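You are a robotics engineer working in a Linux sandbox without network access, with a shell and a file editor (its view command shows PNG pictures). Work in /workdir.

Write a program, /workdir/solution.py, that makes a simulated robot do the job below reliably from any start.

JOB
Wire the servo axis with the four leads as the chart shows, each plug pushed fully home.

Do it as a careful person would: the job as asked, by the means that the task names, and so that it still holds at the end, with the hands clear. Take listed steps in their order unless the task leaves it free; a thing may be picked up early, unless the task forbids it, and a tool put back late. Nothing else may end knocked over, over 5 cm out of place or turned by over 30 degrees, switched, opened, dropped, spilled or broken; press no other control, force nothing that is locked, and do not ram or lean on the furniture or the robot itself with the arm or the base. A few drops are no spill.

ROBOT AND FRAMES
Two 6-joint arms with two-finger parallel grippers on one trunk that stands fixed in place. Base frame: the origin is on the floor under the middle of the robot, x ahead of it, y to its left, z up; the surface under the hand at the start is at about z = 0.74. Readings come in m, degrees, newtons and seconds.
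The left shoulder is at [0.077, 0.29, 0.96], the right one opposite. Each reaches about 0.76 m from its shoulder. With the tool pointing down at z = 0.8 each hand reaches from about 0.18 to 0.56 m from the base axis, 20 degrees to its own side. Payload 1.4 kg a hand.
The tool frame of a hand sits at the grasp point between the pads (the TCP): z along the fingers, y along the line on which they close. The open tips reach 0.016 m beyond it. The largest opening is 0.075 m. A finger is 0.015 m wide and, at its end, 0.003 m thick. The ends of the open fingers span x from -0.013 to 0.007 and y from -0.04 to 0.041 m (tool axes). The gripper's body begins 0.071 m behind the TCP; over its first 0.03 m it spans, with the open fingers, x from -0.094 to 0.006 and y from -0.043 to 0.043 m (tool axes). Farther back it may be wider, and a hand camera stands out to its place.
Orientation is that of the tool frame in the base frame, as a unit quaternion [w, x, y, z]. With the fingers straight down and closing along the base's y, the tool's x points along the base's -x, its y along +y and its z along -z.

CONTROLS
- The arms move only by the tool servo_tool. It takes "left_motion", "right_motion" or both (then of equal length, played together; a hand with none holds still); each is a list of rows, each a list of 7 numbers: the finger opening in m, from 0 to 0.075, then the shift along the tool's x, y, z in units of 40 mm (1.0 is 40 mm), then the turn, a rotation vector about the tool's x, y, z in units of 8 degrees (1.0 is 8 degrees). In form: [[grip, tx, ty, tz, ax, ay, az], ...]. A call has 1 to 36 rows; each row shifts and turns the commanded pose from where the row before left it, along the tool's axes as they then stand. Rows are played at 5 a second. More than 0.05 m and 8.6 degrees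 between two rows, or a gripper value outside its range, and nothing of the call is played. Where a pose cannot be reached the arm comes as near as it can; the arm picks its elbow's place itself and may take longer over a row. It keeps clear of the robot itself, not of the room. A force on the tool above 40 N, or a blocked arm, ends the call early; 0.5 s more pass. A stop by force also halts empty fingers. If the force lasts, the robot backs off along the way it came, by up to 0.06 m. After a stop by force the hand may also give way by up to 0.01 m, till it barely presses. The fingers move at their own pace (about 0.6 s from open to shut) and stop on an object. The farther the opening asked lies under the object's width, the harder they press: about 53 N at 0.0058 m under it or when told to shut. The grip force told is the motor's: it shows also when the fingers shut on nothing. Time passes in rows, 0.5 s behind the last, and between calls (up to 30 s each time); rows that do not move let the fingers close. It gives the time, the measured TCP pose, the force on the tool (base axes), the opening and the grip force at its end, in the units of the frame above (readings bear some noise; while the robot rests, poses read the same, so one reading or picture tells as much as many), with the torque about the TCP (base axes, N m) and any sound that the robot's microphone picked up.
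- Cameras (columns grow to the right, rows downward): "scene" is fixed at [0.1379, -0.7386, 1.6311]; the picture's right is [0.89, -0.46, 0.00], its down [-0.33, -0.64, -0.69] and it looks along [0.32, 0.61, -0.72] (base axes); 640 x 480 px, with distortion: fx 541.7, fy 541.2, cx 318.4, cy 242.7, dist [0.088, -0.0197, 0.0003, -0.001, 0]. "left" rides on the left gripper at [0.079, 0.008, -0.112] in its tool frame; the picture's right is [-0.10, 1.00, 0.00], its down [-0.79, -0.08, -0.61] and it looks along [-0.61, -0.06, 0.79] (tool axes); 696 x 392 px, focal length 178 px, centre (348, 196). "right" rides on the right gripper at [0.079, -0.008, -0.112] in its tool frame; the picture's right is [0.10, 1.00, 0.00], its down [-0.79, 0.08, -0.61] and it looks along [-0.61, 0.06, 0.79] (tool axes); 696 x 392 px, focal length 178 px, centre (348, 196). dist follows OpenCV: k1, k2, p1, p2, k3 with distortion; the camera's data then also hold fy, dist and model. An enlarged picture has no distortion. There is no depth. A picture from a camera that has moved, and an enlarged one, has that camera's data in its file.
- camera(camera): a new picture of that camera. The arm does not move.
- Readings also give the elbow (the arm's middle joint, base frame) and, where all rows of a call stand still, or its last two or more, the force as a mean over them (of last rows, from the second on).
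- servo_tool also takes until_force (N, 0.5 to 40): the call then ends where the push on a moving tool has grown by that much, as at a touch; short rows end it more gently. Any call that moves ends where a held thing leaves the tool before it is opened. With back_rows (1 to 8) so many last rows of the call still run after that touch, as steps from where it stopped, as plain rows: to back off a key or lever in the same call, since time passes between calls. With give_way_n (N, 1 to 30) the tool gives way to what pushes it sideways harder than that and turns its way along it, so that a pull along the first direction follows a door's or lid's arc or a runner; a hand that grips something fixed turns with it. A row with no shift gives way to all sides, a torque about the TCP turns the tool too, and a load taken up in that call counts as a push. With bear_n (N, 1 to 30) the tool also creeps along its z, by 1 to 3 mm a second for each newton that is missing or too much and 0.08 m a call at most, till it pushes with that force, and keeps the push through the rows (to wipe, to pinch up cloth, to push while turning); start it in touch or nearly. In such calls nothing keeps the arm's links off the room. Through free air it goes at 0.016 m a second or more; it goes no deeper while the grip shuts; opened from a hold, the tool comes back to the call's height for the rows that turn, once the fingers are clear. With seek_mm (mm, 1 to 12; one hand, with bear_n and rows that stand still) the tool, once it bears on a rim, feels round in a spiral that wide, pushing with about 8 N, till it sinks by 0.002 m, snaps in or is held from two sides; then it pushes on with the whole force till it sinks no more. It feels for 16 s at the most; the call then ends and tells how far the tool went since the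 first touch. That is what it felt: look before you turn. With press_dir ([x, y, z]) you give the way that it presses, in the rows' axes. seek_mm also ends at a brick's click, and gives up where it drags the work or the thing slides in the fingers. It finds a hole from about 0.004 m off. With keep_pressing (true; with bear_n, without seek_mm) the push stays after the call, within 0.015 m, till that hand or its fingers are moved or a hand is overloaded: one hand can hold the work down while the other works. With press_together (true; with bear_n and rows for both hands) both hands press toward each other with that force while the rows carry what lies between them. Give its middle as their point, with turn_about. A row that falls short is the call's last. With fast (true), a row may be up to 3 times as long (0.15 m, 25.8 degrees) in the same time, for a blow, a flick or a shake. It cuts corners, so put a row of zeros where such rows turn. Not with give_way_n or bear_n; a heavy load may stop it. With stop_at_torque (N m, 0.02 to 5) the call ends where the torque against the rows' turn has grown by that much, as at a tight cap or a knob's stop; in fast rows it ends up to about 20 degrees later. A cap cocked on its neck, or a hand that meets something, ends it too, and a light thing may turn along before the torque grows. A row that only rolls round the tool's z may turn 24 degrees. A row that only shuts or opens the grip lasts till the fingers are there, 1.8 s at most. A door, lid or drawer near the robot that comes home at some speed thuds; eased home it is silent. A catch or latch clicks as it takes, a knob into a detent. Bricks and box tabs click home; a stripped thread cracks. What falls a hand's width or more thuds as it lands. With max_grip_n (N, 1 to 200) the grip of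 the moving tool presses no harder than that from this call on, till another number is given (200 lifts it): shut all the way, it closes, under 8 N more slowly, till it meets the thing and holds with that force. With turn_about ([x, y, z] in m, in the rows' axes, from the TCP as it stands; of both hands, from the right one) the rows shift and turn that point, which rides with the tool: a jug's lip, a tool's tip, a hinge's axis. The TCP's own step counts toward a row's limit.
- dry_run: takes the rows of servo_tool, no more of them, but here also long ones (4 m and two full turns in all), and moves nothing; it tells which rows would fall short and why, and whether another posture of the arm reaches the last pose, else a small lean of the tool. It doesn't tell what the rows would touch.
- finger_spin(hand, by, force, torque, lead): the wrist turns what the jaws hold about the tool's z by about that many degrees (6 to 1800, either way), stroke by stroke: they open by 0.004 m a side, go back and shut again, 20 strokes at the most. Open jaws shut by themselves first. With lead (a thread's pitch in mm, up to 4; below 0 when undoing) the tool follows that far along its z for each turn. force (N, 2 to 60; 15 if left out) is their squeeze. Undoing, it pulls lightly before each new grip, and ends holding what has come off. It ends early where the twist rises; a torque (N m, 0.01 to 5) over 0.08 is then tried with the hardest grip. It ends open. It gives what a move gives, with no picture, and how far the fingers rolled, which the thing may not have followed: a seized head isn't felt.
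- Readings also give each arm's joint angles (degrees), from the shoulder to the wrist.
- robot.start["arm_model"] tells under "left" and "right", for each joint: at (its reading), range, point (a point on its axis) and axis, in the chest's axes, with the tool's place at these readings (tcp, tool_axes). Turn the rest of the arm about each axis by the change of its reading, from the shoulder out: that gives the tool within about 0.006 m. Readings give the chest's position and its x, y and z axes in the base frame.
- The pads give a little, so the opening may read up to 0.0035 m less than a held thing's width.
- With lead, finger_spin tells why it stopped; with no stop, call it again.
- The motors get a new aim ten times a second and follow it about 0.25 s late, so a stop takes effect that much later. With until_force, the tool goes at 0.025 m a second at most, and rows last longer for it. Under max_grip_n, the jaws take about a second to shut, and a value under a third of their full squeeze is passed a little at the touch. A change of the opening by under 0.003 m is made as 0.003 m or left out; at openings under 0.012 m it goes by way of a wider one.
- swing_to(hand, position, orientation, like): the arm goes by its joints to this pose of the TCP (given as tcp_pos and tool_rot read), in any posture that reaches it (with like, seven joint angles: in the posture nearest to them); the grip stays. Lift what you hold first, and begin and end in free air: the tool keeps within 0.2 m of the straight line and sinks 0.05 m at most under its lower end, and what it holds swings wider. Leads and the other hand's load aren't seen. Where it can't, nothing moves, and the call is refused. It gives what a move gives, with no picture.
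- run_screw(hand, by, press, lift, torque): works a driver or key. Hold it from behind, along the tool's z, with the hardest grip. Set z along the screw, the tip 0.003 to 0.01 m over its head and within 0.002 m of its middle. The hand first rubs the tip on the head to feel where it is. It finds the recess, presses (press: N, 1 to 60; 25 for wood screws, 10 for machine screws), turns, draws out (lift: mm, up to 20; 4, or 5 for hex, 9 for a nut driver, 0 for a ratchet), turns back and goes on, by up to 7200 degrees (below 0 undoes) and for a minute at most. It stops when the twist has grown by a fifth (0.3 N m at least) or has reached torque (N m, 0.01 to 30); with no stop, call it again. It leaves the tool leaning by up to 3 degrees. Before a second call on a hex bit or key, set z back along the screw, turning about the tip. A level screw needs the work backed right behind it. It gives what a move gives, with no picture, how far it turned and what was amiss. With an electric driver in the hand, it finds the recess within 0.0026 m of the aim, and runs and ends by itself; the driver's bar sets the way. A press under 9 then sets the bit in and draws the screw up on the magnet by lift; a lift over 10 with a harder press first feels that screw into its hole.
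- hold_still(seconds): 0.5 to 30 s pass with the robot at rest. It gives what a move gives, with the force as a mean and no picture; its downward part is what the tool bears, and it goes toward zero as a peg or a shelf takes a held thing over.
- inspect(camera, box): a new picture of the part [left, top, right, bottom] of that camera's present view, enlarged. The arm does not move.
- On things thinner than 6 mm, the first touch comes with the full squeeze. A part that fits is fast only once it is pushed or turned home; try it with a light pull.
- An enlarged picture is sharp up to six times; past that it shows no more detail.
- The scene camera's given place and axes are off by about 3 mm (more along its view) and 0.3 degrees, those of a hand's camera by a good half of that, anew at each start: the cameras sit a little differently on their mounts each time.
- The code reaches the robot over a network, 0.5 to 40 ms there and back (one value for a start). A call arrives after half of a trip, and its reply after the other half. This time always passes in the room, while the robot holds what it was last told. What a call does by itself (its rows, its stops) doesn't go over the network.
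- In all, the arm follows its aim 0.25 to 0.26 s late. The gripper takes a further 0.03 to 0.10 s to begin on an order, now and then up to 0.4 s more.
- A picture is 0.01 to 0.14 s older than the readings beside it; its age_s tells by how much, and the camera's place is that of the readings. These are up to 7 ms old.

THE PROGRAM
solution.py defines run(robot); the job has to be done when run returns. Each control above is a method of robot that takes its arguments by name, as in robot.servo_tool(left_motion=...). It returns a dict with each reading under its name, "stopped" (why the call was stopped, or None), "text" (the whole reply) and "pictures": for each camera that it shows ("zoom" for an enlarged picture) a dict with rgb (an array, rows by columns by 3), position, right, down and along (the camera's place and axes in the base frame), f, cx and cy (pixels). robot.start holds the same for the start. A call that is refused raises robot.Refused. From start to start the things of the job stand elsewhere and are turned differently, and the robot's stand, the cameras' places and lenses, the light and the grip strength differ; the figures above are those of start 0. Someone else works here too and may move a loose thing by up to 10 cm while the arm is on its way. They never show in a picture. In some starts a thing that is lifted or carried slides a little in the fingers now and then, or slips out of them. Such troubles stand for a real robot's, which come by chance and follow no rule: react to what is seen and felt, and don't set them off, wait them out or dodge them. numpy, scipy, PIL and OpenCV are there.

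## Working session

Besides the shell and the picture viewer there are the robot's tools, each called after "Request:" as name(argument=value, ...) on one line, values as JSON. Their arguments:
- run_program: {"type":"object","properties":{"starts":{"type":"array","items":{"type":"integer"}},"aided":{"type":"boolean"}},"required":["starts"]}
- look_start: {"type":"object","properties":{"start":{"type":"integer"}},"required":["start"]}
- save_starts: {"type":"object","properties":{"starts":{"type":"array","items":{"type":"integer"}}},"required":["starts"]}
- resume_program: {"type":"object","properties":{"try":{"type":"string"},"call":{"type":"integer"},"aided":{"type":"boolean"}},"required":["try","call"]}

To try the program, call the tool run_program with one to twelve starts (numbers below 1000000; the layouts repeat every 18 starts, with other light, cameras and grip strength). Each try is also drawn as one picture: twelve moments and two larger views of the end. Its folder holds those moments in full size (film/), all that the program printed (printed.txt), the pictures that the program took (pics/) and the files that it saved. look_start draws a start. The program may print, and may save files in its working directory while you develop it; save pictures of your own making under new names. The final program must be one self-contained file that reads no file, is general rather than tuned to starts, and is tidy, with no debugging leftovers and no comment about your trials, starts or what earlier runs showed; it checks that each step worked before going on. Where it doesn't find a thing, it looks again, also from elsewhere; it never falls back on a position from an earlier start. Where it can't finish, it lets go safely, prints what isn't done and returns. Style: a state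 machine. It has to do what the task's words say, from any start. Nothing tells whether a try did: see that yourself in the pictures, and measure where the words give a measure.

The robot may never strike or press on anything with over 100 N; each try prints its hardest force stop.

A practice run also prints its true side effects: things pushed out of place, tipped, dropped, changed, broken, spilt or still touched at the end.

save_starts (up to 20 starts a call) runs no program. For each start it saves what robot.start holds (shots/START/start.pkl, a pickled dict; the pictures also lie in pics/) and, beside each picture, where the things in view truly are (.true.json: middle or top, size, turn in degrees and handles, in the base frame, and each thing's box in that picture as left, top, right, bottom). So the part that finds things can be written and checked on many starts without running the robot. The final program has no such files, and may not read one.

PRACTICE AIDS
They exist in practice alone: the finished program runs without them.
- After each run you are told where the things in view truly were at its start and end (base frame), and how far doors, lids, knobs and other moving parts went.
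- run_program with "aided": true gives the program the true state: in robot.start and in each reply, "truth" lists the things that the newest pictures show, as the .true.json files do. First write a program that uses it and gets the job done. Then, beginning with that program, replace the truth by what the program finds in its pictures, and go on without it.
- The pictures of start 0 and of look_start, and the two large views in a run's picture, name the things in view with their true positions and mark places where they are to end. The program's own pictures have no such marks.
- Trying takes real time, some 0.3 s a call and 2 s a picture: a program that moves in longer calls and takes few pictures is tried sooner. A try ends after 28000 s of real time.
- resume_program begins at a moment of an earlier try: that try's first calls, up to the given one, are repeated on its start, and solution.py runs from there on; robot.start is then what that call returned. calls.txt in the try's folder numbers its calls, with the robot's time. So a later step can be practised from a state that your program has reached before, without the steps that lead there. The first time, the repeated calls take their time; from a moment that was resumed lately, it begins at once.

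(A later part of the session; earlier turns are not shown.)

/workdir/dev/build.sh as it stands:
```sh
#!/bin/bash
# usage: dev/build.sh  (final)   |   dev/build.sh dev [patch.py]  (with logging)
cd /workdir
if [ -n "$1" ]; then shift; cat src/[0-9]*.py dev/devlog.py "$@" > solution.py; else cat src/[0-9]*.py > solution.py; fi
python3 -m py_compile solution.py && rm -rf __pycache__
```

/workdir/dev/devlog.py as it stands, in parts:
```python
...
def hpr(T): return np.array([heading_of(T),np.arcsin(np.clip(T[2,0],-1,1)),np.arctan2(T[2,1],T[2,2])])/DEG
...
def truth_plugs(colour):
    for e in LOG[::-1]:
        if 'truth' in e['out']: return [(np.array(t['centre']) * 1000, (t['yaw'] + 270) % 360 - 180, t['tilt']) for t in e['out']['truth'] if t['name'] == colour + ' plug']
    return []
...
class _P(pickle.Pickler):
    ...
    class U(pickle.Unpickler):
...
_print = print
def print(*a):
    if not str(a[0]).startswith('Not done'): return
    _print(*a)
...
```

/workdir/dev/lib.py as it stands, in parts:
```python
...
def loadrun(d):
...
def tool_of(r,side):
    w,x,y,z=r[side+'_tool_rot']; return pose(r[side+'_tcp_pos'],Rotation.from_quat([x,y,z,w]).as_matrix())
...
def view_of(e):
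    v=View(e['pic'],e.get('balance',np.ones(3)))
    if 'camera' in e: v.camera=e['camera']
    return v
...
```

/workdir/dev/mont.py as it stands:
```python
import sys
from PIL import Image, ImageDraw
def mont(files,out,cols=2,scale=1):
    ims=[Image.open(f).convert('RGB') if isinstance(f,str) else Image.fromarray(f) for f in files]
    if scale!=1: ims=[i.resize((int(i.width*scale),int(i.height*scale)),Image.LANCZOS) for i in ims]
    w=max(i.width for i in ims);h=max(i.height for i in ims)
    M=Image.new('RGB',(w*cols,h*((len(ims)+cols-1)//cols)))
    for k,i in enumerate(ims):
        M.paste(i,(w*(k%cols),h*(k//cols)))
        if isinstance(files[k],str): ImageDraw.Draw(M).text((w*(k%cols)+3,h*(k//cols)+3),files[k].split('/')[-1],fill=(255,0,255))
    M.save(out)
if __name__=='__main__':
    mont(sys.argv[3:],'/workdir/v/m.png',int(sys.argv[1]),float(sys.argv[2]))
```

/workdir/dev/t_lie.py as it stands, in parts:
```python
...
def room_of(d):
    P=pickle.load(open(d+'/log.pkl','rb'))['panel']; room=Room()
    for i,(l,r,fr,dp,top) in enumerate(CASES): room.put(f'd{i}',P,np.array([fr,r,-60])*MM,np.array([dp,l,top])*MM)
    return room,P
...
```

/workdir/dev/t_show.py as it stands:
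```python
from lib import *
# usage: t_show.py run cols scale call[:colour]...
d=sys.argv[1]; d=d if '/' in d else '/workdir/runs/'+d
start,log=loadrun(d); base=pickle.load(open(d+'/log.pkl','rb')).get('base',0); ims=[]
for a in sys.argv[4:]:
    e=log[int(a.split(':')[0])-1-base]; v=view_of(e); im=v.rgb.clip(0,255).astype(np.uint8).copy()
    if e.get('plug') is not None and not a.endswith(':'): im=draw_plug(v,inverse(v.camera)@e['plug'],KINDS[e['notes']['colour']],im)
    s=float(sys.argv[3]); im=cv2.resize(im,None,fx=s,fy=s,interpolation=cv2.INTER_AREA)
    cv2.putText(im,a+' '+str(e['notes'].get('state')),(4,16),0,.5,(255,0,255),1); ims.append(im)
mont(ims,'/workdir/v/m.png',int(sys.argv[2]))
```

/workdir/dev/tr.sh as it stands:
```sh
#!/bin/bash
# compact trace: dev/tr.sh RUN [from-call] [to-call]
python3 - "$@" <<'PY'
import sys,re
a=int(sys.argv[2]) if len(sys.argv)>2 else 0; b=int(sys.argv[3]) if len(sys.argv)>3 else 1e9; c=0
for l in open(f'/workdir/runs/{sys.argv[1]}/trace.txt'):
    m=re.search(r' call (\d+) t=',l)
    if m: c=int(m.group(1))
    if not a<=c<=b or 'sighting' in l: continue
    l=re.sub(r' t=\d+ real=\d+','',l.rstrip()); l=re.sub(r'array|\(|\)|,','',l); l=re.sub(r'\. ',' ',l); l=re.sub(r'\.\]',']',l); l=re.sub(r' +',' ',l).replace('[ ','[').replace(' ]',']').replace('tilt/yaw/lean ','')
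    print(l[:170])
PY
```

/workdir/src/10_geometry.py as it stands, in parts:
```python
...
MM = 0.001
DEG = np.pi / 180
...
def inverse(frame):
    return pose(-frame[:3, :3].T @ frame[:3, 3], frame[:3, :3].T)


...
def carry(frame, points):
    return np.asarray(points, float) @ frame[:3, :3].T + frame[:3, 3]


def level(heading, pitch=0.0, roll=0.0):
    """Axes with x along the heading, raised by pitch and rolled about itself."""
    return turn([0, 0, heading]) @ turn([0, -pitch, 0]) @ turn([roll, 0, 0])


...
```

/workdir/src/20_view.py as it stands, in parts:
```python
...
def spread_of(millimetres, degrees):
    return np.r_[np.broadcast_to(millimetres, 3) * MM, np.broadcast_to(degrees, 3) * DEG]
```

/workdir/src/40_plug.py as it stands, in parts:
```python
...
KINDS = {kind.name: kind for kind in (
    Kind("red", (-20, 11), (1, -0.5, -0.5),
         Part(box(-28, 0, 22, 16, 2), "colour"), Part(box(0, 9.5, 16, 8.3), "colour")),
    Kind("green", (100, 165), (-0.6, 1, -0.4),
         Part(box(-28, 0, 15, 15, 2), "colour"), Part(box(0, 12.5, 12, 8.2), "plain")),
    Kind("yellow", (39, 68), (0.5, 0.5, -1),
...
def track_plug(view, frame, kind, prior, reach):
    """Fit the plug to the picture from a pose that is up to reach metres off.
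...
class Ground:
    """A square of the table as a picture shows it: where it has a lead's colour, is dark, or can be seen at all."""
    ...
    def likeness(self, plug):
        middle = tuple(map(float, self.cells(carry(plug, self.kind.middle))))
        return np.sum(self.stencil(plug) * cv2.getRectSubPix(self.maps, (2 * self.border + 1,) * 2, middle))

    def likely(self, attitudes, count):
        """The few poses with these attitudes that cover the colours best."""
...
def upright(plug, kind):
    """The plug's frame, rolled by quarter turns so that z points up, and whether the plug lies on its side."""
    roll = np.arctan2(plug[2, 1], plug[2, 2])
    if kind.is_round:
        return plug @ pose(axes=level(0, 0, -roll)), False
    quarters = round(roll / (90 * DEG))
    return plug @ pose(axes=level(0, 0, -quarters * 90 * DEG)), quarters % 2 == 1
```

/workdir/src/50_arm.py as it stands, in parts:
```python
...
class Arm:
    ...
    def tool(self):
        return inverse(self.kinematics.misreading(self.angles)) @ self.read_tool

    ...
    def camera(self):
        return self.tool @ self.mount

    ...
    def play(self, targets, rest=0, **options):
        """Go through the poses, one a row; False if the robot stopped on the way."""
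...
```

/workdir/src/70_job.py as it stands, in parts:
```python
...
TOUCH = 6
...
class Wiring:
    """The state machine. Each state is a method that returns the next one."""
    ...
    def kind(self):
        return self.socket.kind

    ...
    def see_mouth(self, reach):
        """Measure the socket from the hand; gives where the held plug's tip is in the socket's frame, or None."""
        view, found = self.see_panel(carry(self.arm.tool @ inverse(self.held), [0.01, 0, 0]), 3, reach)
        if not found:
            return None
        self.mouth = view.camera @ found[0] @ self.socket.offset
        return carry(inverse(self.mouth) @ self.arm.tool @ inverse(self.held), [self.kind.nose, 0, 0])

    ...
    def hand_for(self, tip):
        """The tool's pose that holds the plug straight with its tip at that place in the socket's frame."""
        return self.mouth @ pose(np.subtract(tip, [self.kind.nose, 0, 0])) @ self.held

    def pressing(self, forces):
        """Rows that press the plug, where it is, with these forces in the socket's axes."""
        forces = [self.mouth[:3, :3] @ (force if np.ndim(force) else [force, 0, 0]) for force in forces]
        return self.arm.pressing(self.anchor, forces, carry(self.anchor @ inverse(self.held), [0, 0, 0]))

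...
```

```bash
cd /workdir
cat > dev/x3.py <<'EOF'
def push(self):
    out = []
    bias = np.array(BIAS, float)
    for force in FORCES:
        def f(x): return np.array([x, *(bias * x)])
        ramp = [f(x) for x in np.arange(TOUCH + 3, force, 3.5)]
        wiggle = [f(force) + (0, AMP[0] * np.cos(angle), AMP[1] * np.sin(angle)) for angle in np.arange(12) * 60 * DEG]
        self.arm.play(self.pressing(ramp + [f(force)] * 2 + wiggle + [f(force)] + ramp[::-1] + [f(TOUCH)] * 2))
        snapped = self.link.readings.get("heard"); stop = self.link.readings['stopped']
        tip = self.see_mouth(8)
        t = [t for t in truth_plugs(self.kind.name) if t[0][2] > 775 and abs(t[0][1] - 1000 * self.arm.tool[1, 3]) < 25][0]
        _print(force, tip * 1000, t[1:], snapped, stop)
        self.anchor = self.hand_for(tip * (1, 0.3, 0.3))
        if snapped: break
Wiring.push = push
EOF
cat > dev/p2.py <<'EOF'
RESUME=('025_start0',187); BIAS=(0,-0.2); AMP=(1.5,2.5); FORCES=(11,14,17,20,23,26,29)
EOF
dev/build.sh dev dev/p2.py dev/x3.py; grep -h "stopped in row" runs/025_start0/trace.txt | cut -c1-300 | head -4
```

```text
      ! 335 stopped in row 9 (right hand): the arm was blocked; the commanded pose is now the measured one ['stopped in row 9 (right hand): the arm was blocked; the commanded pose is now the measured one']
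      ! 533 stopped in row 8 (left hand): the arm was blocked; the commanded pose is now the measured one ['stopped in row 8 (left hand): the arm was blocked; the commanded pose is now the measured one']
      ! 535 stopped in row 8 (left hand): the arm was blocked; the commanded pose is now the measured one ['stopped in row 8 (left hand): the arm was blocked; the commanded pose is now the measured one']
      ! 549 stopped in row 8 (left hand): the arm was blocked; the commanded pose is now the measured one ['stopped in row 8 (left hand): the arm was blocked; the commanded pose is now the measured one']
```

Request:
resume_program(try="025_start0", call=187, aided=true)

```text
start 0: the program ran to its end; ended at 359 s after 10 calls; force stops 0; side effects: rig orange lead b is still touched; picture: runs/026_start0/film.png
truly, at the start (base frame, m): red power lead middle [0.58, 0.233, 0.754]; green network lead middle [0.396, 0.279, 0.743]; green plug middle [0.375, 0.391, 0.747], turned -13.0 degrees; green plug middle [0.463, 0.371, 0.747], turned -13.0 degrees; yellow encoder lead middle [0.437, -0.272, 0.744]; yellow plug middle [0.4, -0.351, 0.747], turned 171.0 degrees; yellow plug middle [0.468, -0.384, 0.747], turned 171.0 degrees; orange motor lead middle [0.659, -0.407, 0.745]; orange plug middle [0.601, -0.471, 0.75], turned 143.0 degrees; orange plug middle [0.673, -0.525, 0.75], turned 143.0 degrees
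truly, at the end (base frame, m): red power lead middle [0.58, 0.233, 0.754]; green network lead middle [0.396, 0.279, 0.743]; green plug middle [0.375, 0.391, 0.747], turned -13.0 degrees; green plug middle [0.463, 0.371, 0.747], turned -13.0 degrees; yellow encoder lead middle [0.372, -0.192, 0.77]; yellow plug middle [0.463, -0.225, 0.785], turned -90.0 degrees; yellow plug middle [0.463, -0.122, 0.785], turned -90.0 degrees; orange motor lead middle [0.334, -0.229, 0.759]; orange plug middle [0.356, -0.346, 0.75], turned -168.0 degrees; orange plug middle [0.464, -0.165, 0.786], turned -91.0 degrees; wiring chart middle [0.761, -0.155, 0.873], turned -90.0 degrees
11 [5.6 0.3 1.2] (-1.0, 88) None None
14 [7.  0.4 1.3] (-1.0, 87) None None
17 [7.3 0.4 1.4] (-1.0, 87) None None
20 [8.8 0.4 1.3] (-1.0, 87) None None
23 [11.8  0.3  1. ] (-1.0, 88) snap None
done 2 real 367s setbacks 0
```

```bash
cd /workdir; cat > dev/p2.py <<'EOF'
RESUME=('025_start0',187); BIAS=(0,-0.38); AMP=(2.5,2.5); FORCES=(11,14,17,20,23,26,29)
EOF
dev/build.sh dev dev/p2.py dev/x3.py; dev/tr.sh 025_start0 503 660 | grep -v "^ plug\|^ grasp\|CHECK\|cannot be\|^DRAW\|^CARRY\|^REACH\|^FIND\|^LET\|^BACK" | sed 's/ mouth//; s/true//' | cut -c1-100 | awk '/^ [0-9]/{n++; if(n>5) next} /^[A-Z]/{n=0} {print}' | head -60
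```

```text
CHOOSE drive 24 V call 503
GRIP supply OUT call 510
 held 513 True tip [-25.1 -0.4 6] [25 0 0] w 0.0207 0.59
ALIGN supply OUT call 514
 held 515 True tip [-25.1 -0.6 5.8] [25 0 0] w 0.0207 0.59
 516 [-24.9 -5.9 1.1] [-0.9 0.6 -1] F [1.1 -0.3 0.2]  [427 187 788] 0 90
ENTER supply OUT call 516
 518 [3.9 -2.9 9.5] [-0.7 1.4 -0.7] F [-6.3 -0.2 -1.1]  [456 190 796] 0 91
 520 [1.3 -0.3 0.2] [-0.5 1.2 -0.7] F [-4.7 -0.4 0.3]  [457 192 785] 1 90
 522 [0.2 1.4 0] [-0.5 0.9 -0.6] F [-6.8 -0.1 0.5]  [456 194 785] 1 90
 524 [-0.1 0.1 -2.2] [-0.9 1 -0.6] F [-6.3 -0.2 -0.5]  [456 193 783] 0 90
 526 [1.3 -0.7 0.2] [-0.6 1.3 -0.4] F [-5.1 0.1 -1.8]  [457 192 785] 0 90
PUSH supply OUT call 526
 528 [1.3 -0.6 0.2] [-0.5 0.3 -0.1] F [-6 -0.8 2.7]  [457 192 785] 0 89
 530 [1.3 -0.6 0.2] [-0.4 0.4 -0.1] F [-8.2 0.2 1.3]  [457 192 785] 0 89
 532 [1.3 -0.5 0.3] [-0.3 0.4 -0.1] F [-10.5 0.8 2.2]  [457 192 785] 1 89
 ! 533 stopped in row 8 left hand: the arm was blocked; the commanded pose is now the measured one [
 534 [-15.9 -0.6 -6.1] [-0.6 -3.6 -0.6] F [-0.1 0.2 1.2]  [445 191 781] 0 86
 ! 535 stopped in row 8 left hand: the arm was blocked; the commanded pose is now the measured one [
 536 [-18.2 -2 -4.9] [-2 0.2 0.9] F [-1.6 0.6 -1.1]  [441 190 781] -1 89
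 SETBACK the plug did not snap home
ALIGN supply OUT call 538
 held 539 True tip [-21.3 -0.4 3.4] [27 0 -0] w 0.0207 0.56
 540 [-1.2 -4.4 6.2] [0.9 2.9 -0.9] F [0.9 -1.2 -0.7]  [455 188 790] 2 93
ENTER supply OUT call 540
 542 [0.2 -2.5 9.6] [-0.5 0.7 -0.1] F [-10.1 -0.6 -0.2]  [456 190 795] 0 91
 544 [1.4 -0.3 0.3] [-0.2 0.8 -0.3] F [-9.8 0.5 2.3]  [457 192 785] 0 90
PUSH supply OUT call 544
 546 [1.5 -0.4 0.4] [-0.1 0.9 -0.1] F [-12 0.5 0.5]  [457 192 785] 0 90
 548 [1.5 -0.4 0.5] [-0.2 1 -0.1] F [-10.9 0.2 -0.6]  [457 192 785] 0 90
 ! 549 stopped in row 8 left hand: the arm was blocked; the commanded pose is now the measured one [
 550 [-20.1 -0 -7.9] [-0.5 -4.2 -0.6] F [-1 -0.6 0.2]  [440 192 779] 0 85
 ! 551 stopped in row 10 left hand: the arm was blocked; the commanded pose is now the measured one 
 552 [-17.2 -0.6 -2.7] [-1 1.3 0.7] F [-3.3 1.1 -1.9]  [441 191 782] 0 90
 ! 553 stopped in row 8 left hand: the arm was blocked; the commanded pose is now the measured one [
 554 [-15.8 -4.3 -0.5] [-1.4 1.6 -0.2] F [-1.1 0 -1.1]  [442 188 784] -1 90
 SETBACK the plug did not snap home
ALIGN supply OUT call 556
 held 557 True tip [-22.1 -0.4 3.9] [27 0 -0] w 0.0207 0.54
PUT_DOWN supply OUT call 557
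 held 558 True tip [-21.3 -0.4 3.6] [29 0 0] w 0.0207 0.55
 ! 583 stopped in row 1 left hand: the held thing left the tool; the commanded pose is now the measu
 no go [352.7 6.2 907.2] [180 -15 180]
GRIP supply OUT call 590
 held 593 True tip [-24.7 -1 -3] [42 0 0] w 0.0219 0.49
ALIGN supply OUT call 594
 held 595 True tip [-26.7 -1 -2.3] [61 0 -0] w 0.022 0.52
 596 [-24.2 -1.5 -11.1] [-0.5 -19.7 -0.2] F [0 0.1 0.4]  [431 187 786] 166 90
ENTER supply OUT call 596
 598 [3.2 -3.7 13.9] [-0.5 0.9 0] F [-4.1 0.4 -1.5]  [455 185 804] 167 110
 600 [0.1 1.9 -0.5] [-0.4 0.9 0.2] F [-5.4 -0.5 -1.5]  [455 190 790] 167 110
 602 [-0.2 -0.4 -2] [-0.5 0.7 0.2] F [-4.2 0.3 -2.7]  [455 188 788] 167 109
 604 [0.2 0.4 1.6] [-0.4 1.1 0.1] F [-7.3 0.2 0.4]  [455 188 792] 167 110
 606 [-0.2 0.8 -2.5] [-0.3 0.8 0.3] F [-6.4 0.2 -0.2]  [455 189 788] 167 110
 SETBACK the nose did not go in
ALIGN supply OUT call 620
 held 621 True tip [-26.6 -1 -2.3] [59 0 -0] w 0.0219 0.51
 622 [-23.3 2.4 -2.2] [0 1.5 0.3] F [0.8 -0.8 -0.3]  [429 190 787] 168 109
ENTER supply OUT call 622
 624 [2.6 -2.6 11.7] [0.1 0.7 -0.2] F [-4.8 -0.5 -0.9]  [455 186 801] 168 108
```

Request:
resume_program(try="025_start0", call=187, aided=true)

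```text
start 0: the program ran to its end; ended at 354 s after 8 calls; force stops 0; side effects: rig orange lead b is still touched; picture: runs/027_start0/film.png
truly, at the start (base frame, m): red power lead middle [0.58, 0.233, 0.754]; green network lead middle [0.396, 0.279, 0.743]; green plug middle [0.375, 0.391, 0.747], turned -13.0 degrees; green plug middle [0.463, 0.371, 0.747], turned -13.0 degrees; yellow encoder lead middle [0.437, -0.272, 0.744]; yellow plug middle [0.4, -0.351, 0.747], turned 171.0 degrees; yellow plug middle [0.468, -0.384, 0.747], turned 171.0 degrees; orange motor lead middle [0.659, -0.407, 0.745]; orange plug middle [0.601, -0.471, 0.75], turned 143.0 degrees; orange plug middle [0.673, -0.525, 0.75], turned 143.0 degrees
truly, at the end (base frame, m): red power lead middle [0.58, 0.233, 0.754]; red plug middle [0.521, 0.274, 0.748], turned 1.0 degrees; red plug middle [0.611, 0.275, 0.748], turned 1.0 degrees; green network lead middle [0.396, 0.279, 0.743]; green plug middle [0.375, 0.391, 0.747], turned -13.0 degrees; green plug middle [0.463, 0.371, 0.747], turned -13.0 degrees; yellow encoder lead middle [0.372, -0.192, 0.77]; yellow plug middle [0.463, -0.225, 0.785], turned -90.0 degrees; yellow plug middle [0.463, -0.122, 0.785], turned -90.0 degrees; orange motor lead middle [0.334, -0.229, 0.758]; orange plug middle [0.356, -0.346, 0.75], turned -168.0 degrees; orange plug middle [0.464, -0.165, 0.785], turned -91.0 degrees; wiring chart middle [0.761, -0.155, 0.873], turned -90.0 degrees
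11 [5.7 0.3 0.9] (-1.0, 88) None None
14 [7.1 0.3 0.9] (-1.0, 88) None None
17 [7.9 0.4 0.8] (-1.0, 88) None None
20 [11.9  0.3  0.5] (-1.0, 89) snap None
done 2 real 20s setbacks 0
```

```bash
cd /workdir/dev; ./tr.sh 025_start0 423 660 | grep "^ plug\|^ grasp\|no go\|after" | cut -c1-130; python3 - <<'EOF'
from lib import *
s,log=loadrun('/workdir/runs/025_start0')
print([(i+1,e['notes']['state']) for i,e in enumerate(log) if 'pic' in e and 423<i<600 and e['notes']['state'] in('find','reach')])
EOF
```

```text
 plug 426 [618.5 274.4 745.9] [91.4 1.2 1.5] true [[611 275 748] 91.0 90]
 plug 427 [527.4 273.1 747.2] [90.8 0.4 0.3] true [[521 274 748] 91.0 90]
 grasp -5 0 0 False 18 False tow true [[521 274 748] 91.0 90 [611 275 748] 91.0 90]
 plug 429 [527.1 272.4 747.8] [90.7 -0.2 -0.2] true [[521 274 748] 91.0 90]
 plug 444 [420.1 361.5 747.8] [66.1 0.2 -1] true [[415 363 748] 67.0 90]
 plug 445 None true [[325 391 748] 81.0 90]
 plug 446 None true [[325 391 748] 81.0 90]
 plug 447 None true [[325 391 748] 81.0 90]
 plug 448 None true [[325 391 748] 81.0 90]
 plug 449 None true [[415 363 748] 67.0 90]
 plug 452 [330.6 391 746.5] [80.9 6.5 -0.1] true [[325 391 748] 81.0 90]
 grasp 46 0 0 False 18 False true [[325 391 748] 81.0 90]
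 plug 454 [420.9 362.5 746.6] [67.1 -0 0.8] true [[415 363 748] 67.0 90]
 after [466 7 785] 0 89
 plug 506 [392.3 92.6 750.5] [38.2 -23.7 -6.9] true [[387 96 753] 41.0 65]
 grasp 46 0 0 False 18 False true [[387 96 753] 41.0 65]
 plug 508 [393 94.7 751.3] [36.3 -24.9 -9.9] true [[387 96 753] 41.0 65]
 plug 565 None true [[466 7 785] -1.0 90]
 plug 566 None true [[374 131 855] 23.0 43]
 plug 567 None true [[466 7 785] -1.0 90]
 plug 568 None true [[466 7 785] -1.0 90]
 plug 569 None true [[374 131 856] 25.0 43]
 plug 570 None true [[374 131 856] 27.0 42]
 plug 571 None true [[466 7 785] -1.0 90]
 plug 572 None true [[374 131 856] 29.0 41]
 plug 575 None true [[381 206 859] 65.0 39]
 plug 576 None true [[359 158 751] 34.0 66]
 plug 577 None true [[359 158 751] 34.0 66]
 plug 578 None true []
 plug 579 None true []
 plug 580 None true [[359 158 751] 34.0 66]
 plug 581 None true [[464 9 785] -6.0 89]
 plug 582 None true []
 no go [352.7 6.2 907.2] [180 -15 180]
 plug 586 [364.7 157.3 752.7] [-145.2 -20 0] true [[359 158 751] 34.0 66]
 grasp 46 0 28 False 18 False true [[359 158 751] 34.0 66]
 plug 588 [366.1 157.2 751] [-144.8 -23.4 2] true [[359 158 751] 34.0 66]
 plug 653 [409.8 178.1 749.2] [-137.2 -21.4 -2.6] true [[404 179 751] 44.0 67]
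 grasp 46 12 28 False 18 False true [[404 179 751] 44.0 67]
 plug 655 [411.3 179.1 751.7] [-135.8 -23.5 -0.1] true [[404 179 751] 44.0 67]
[(425, 'find'), (426, 'find'), (427, 'find'), (429, 'reach'), (443, 'find'), (444, 'find'), (445, 'find'), (446, 'find'), (447, 'find'), (448, 'find'), (449, 'find'), (451, 'find'), (452, 'find'), (454, 'reach'), (505, 'find'), (506, 'find'), (508, 'reach'), (564, 'find'), (565, 'find'), (566, 'find'), (567, 'find'), (568, 'find'), (569, 'find'), (570, 'find'), (571, 'find'), (572, 'find'), (574, 'find'), (575, 'find'), (576, 'find'), (577, 'find'), (578, 'find'), (579, 'find'), (580, 'find'), (581, 'find'), (582, 'find'), (585, 'find'), (586, 'find'), (588, 'reach')]
```

```bash
cd /workdir/dev; python3 t_show.py 025_start0 3 0.72 443: 445: 505: 506: 513: 564: 574: 576: 586:
```

```text
(no output)
```

View /workdir/v/m.png

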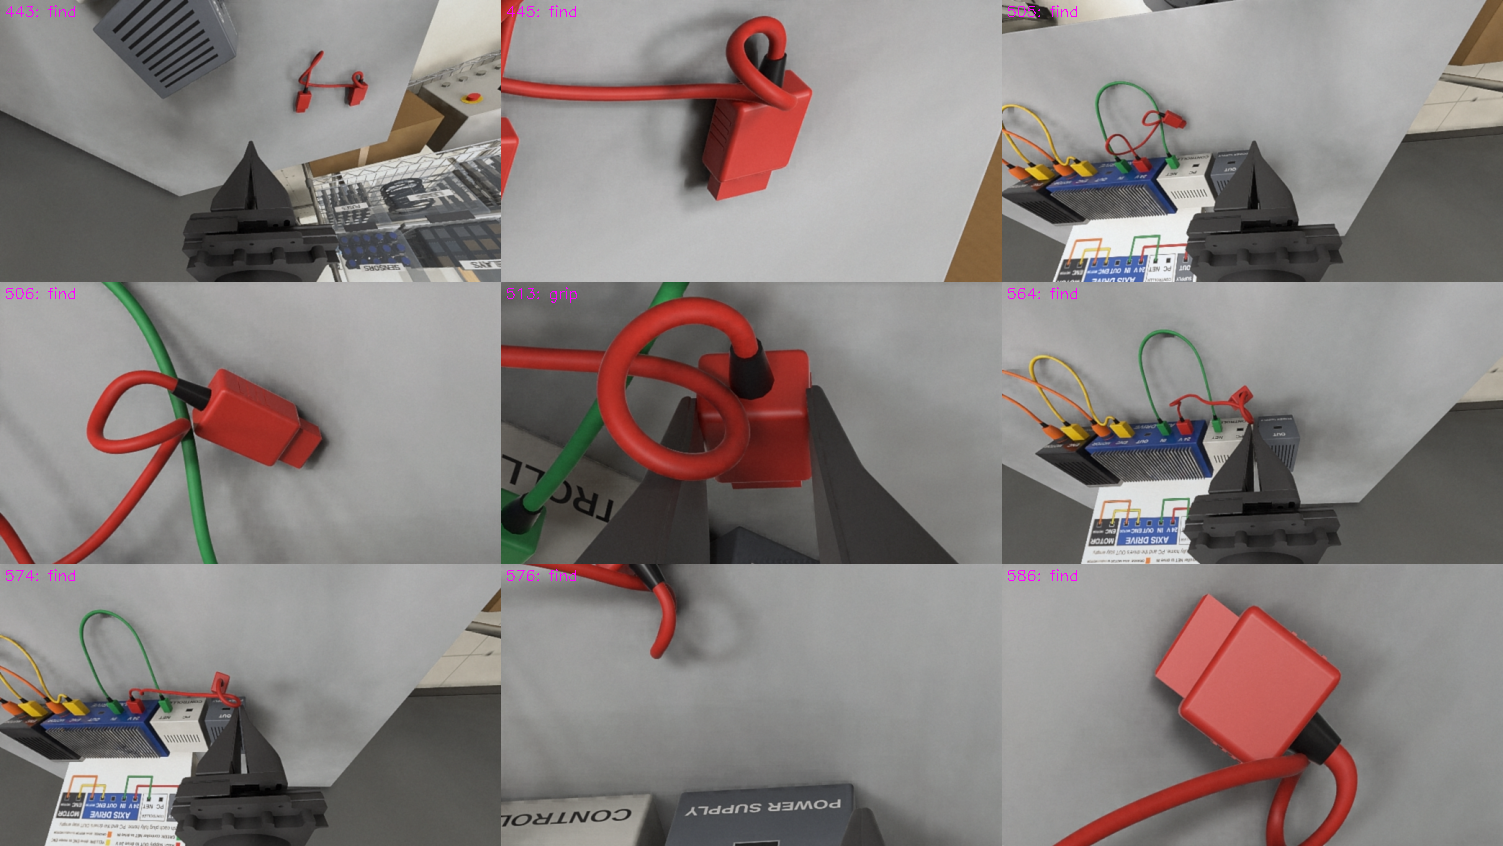

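```bash
cd /workdir/dev; ./tr.sh 025_start10 376 445 | grep "^ plug\|held\|mouth\|^PUSH" | sed 's/ mouth//; s/true//' | cut -c1-90 | tail -12;  ./tr.sh 025_start0 455 503 | grep "held" | cut -c1-90; python3 - <<'EOF'
from lib import *
ims=[]
for r,cs in (('025_start0',(515,532,427,429)),('025_start10',(428,419))):
    s,log=loadrun('/workdir/runs/'+r)
    for c in cs:
        while 'pic' not in log[c-1] or (c==419 and 'place' not in log[c-1]): c+=1
        im=view_of(log[c-1]).rgb.clip(0,255).astype(np.uint8)
        im=im[20:372,120:576].copy(); cv2.putText(im,str(c),(4,16),0,.5,(255,0,255),1); ims.append(im)
mont(ims,'/workdir/v/m.png',3)
EOF
```

```text
 414 [10 -0.1 1] [0.4 0.9 -0.6] F [-1.5 -0.9 -2.7]  [466 57 785] 1 90
 plug 420 [316.3 251.3 747.9] [74.9 1.5 0.1]  [[315 252 748] 74.0 90]
 plug 422 [315.8 254.5 747.5] [74.9 0.3 0.8]  [[315 252 748] 74.0 90]
 held 428 True tip [-21.5 -0.6 -2.1] [45 0 0] w 0.021 0.68
 held 430 True tip [-20.6 -0.6 -2.3] [44 0 0] w 0.021 0.55
 431 [-26.5 -2.2 1.2] [-0.2 0.9 -0.2] F [-1.5 -0.2 1.4]  [428 239 786] -2 90
 433 [1.1 -0.8 9.9] [-0.1 0.5 -0.2] F [-5.1 -0.6 -0.4]  [456 241 795] -1 89
 435 [1.4 0.2 0.8] [0.1 0.3 -0] F [-4.3 0.3 -0.7]  [457 242 785] -1 89
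PUSH supply OUT call 435
 437 [4.9 0.6 0.9] [0.2 0.6 0.2] F [-4.8 -0.4 0]  [461 242 785] -1 90
 439 [6.2 0.6 0.9] [0.1 0.4 0.2] F [-6.5 0.2 1.6]  [462 242 785] -1 89
 441 [10.3 0.7 0.9] [0.7 0.6 -0] F [-1.7 -0.5 -5.1]  [466 242 785] 0 90
 held 459 True tip [-21.6 -0.2 -3.1] [45 0 0] w 0.0209 0.5
 held 461 True tip [-22.8 -0.2 -2.6] [41 0 -0] w 0.0209 0.4
 held 487 True tip [-20 -0.4 -2.7] [44 0 -0] w 0.0209 0.39
```

View /workdir/v/m.png

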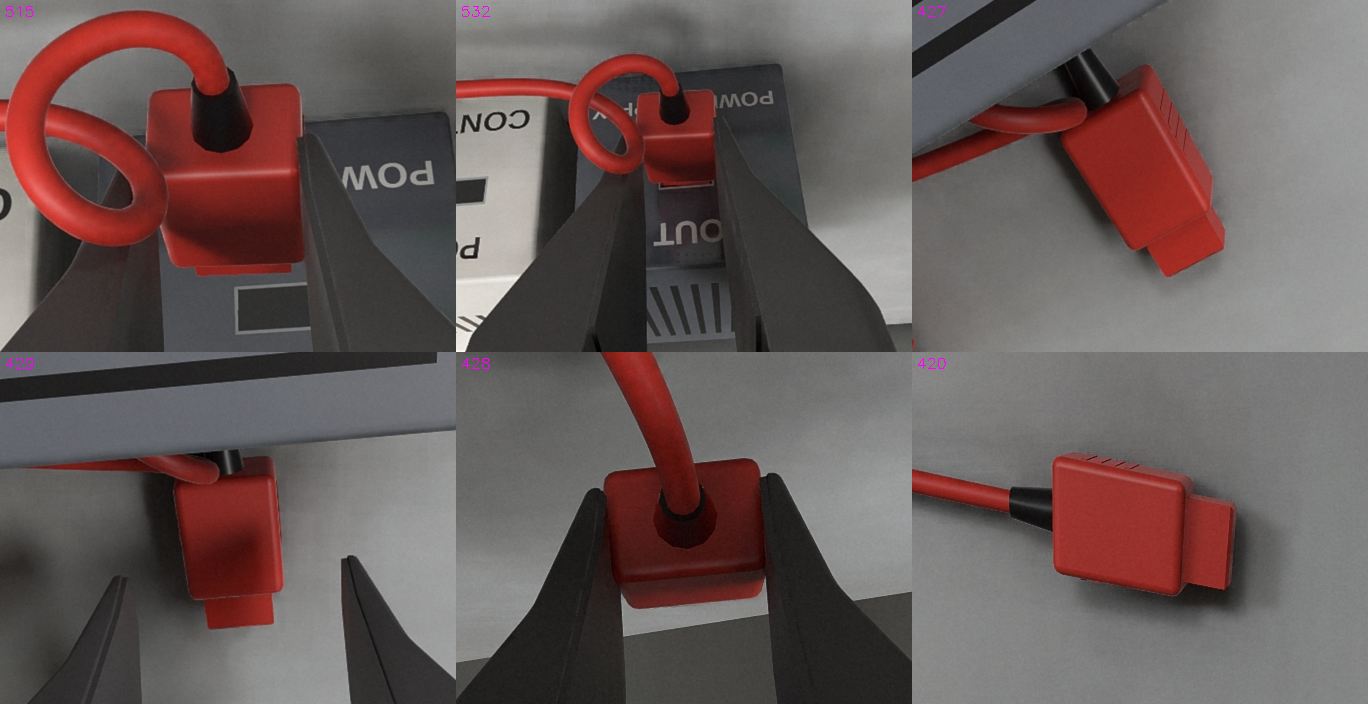

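```bash
cd /workdir/dev
cat > t_tmp.py <<'EOF'
exec(open('t_lie.py').read().split('ims=[]')[0])
d='/workdir/runs/025_start0'; start,log=loadrun(d); room,P=room_of(d); ims=[]
for c in (445,586,588):
    e=log[c-1]; k=KINDS['red']; v=view_of(e); print(c)
    G=Ground(v,k,room,e['place'],.03,MM); ims.append(cv2.resize((G.maps*255).astype(np.uint8),(400,400)))
    for ps in ((0,),(-25,25)):
      for g in G.likely([level(h*DEG,p*DEG,r*DEG) for h in range(0,360,12) for r in (0,90) for p in ps],3):
        gg=inverse(v.camera)@g; f,b,n=track_plug(v,gg,k,(gg,spread_of(6,10)),4*MM); print(hpr(g),hpr(v.camera@f),np.array([G.likeness(g),G.likeness(v.camera@f),b,n]))
mont(ims,'/workdir/v/m.png',3)
# grasp accuracy: tool at closing relative to last estimate and truth
for r in ('025_start0','025_start10'):
    d='/workdir/runs/'+r; start,log=loadrun(d); last=None
    exec(open('/workdir/src/50_arm.py').read())
    for i,e in enumerate(log):
        if e.get('plug') is not None and e['notes']['state']=='reach': last=e; li=i
        if e['notes']['state']=='grip' and log[i-1]['notes']['state']=='reach':
            k=KINDS[e['notes']['colour']]; s=last['side']; M=last['tool']@inverse(tool_of(last['readings'],s))
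            T=M@tool_of(log[i-1]['readings'],s); U=upright(last['plug'],k)[0]; h=inverse(U)@T
            t=min((t for t in last['out']['truth'] if t['name']==k.name+' plug'),key=lambda t:np.linalg.norm(t['centre']-U[:3,3]))
            er=U[:3,:3].T@(carry(U,[(k.nose-k.length)/2,0,0])-t['centre']-[.004,0,0])*1000
            nxt=next(x for x in log[i:] if 'pic' in x); hh=inverse(nxt['plug'])@nxt['tool'] if nxt['notes']['state']=='grip' else np.eye(4)
            print(i,k.name[:3],'moves',i-li-1,'tip',carry(h,[0,0,.016]).round(4)*1000,'est err',er.round(1),'held',carry(hh,[0,0,.016]).round(4)*1000,'yaw/lean',(np.array([np.arcsin(-h[0,1]),np.arcsin(h[2,1])])/DEG).round())
EOF
python3 t_tmp.py
```

```text
445
[84.  0. 90.] [83.13 -4.34 69.51] [0.38 0.19 0.51 0.37]
[-96.   0.  90.] [-95.48   6.61 104.87] [0.24 0.13 0.61 0.19]
[84.  0.  0.] [81.3  -1.58 -0.29] [0.26 0.17 0.68 0.92]
[-96.  25.  90.] [-104.92   20.81   94.86] [0.48 0.32 0.4  0.16]
[-84.  25.   0.] [-91.45  27.51   3.8 ] [0.48 0.38 0.24 0.23]
[-60.  25.  90.] [-57.96  19.88  93.99] [0.33 0.26 0.3  0.07]
586
[-144.    0.    0.] [-145.22  -19.99    0.03] [0.85 0.8  0.74 0.95]
[-144.    0.   90.] [-141.77  -23.25   80.37] [0.68 0.75 0.37 0.62]
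[180.   0.  90.] [179.02   3.13  88.58] [0.4  0.36 0.22 0.07]
[-144.  -25.    0.] [-145.19  -19.95    0.65] [0.87 0.8  0.73 0.94]
[-156.   25.   90.] [-155.55   19.71  102.52] [0.85 0.83 0.4  0.26]
[-144.   25.    0.] [-143.03   19.12   -2.62] [0.78 0.71 0.84 0.16]
588
[-144.    0.    0.] [-145.41   -5.83    1.38] [-0.11 -0.05  0.33  0.11]
[-120.    0.    0.] [-119.47    0.66   13.68] [-0.09 -0.12  0.31  0.17]
[-168.    0.   90.] [-163.18   -8.97   83.03] [-0.11 -0.07  0.29  0.08]
[-144.  -25.    0.] [-144.77  -23.36    1.95] [0.51 0.42 0.92 0.82]
[-144.  -25.   90.] [-146.06  -22.18   91.92] [0.22 0.21 0.54 0.17]
[-108.  -25.    0.] [-112.66  -20.56   12.94] [0.18 0.23 0.39 0.5 ]
42 yel moves 2 tip [-19.8   0.7   3.1] est err [0.9 0.7 0.4] held [-20.5   1.    2.1] yaw/lean [27. 12.]
92 yel moves 2 tip [-18.7  -0.7  -0.9] est err [-0.7 -1.   0.1] held [-20.5   0.4  -0.7] yaw/lean [-0. -0.]
123 yel moves 1 tip [-18.1   1.1  -0. ] est err [-0.4 -0.7  0.1] held [-21.5   0.4  -0.3] yaw/lean [0. 0.]
160 ora moves 2 tip [-16.4   1.2  -4.4] est err [2.2 3.1 2.5] held [-19.2   0.4  -4.9] yaw/lean [14. 12.]
177 ora moves 3 tip [-18.3   0.5  -3.8] est err [-0.7 -0.9  0.7] held [-20.5   0.4  -3.6] yaw/lean [-0.  0.]
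238 ora moves 2 tip [-18.4   0.9  -4.8] est err [-0.7 -0.9 -0. ] held [-19.5   0.4  -4.6] yaw/lean [-0.  0.]
274 ora moves 4 tip [-18.6   0.6  -4.4] est err [ 1.  -0.7 -0.2] held [-21.6  -0.8  -4.4] yaw/lean [14. -0.]
350 ora moves 1 tip [-18.7  -0.2  -4.4] est err [-0.4 -1.2  0.1] held [-20.5   0.4  -4.2] yaw/lean [ 0. -0.]
375 gre moves 1 tip [-18.2  -0.8  -1. ] est err [-0.2 -1.9 -0.6] held [-20.5  -0.2  -1.1] yaw/lean [-0.  1.]
404 gre moves 2 tip [-19.9  -0.7  -1.3] est err [ 2.6  0.1 -0.5] held [-19.5  -0.4  -1.6] yaw/lean [-14.   0.]
433 red moves 4 tip [-12.6  -3.1  -3.6] est err [-1.6 -2.1 -0.2] held [-14.   -0.6  -3.8] yaw/lean [ 0. -0.]
456 red moves 2 tip [-18.9  -1.6  -2.2] est err [ 0.3 -2.  -1.4] held [-21.6  -0.2  -3.1] yaw/lean [0. 0.]
510 red moves 2 tip [-18.8  -2.9  -1. ] est err [ 1.4 -2.  -1.5] held [-25.1  -0.4   6. ] yaw/lean [-1. -1.]
590 red moves 2 tip [-20.6   1.3  -3.4] est err [-1.9  2.4 -1. ] held [-24.7  -1.   -3. ] yaw/lean [28.  0.]Traceback (most recent call last):
  File "/workdir/dev/t_tmp.py", line 21, in <module>
    nxt=next(x for x in log[i:] if 'pic' in x); hh=inverse(nxt['plug'])@nxt['tool'] if nxt['notes']['state']=='grip' else np.eye(4)
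StopIteration
```

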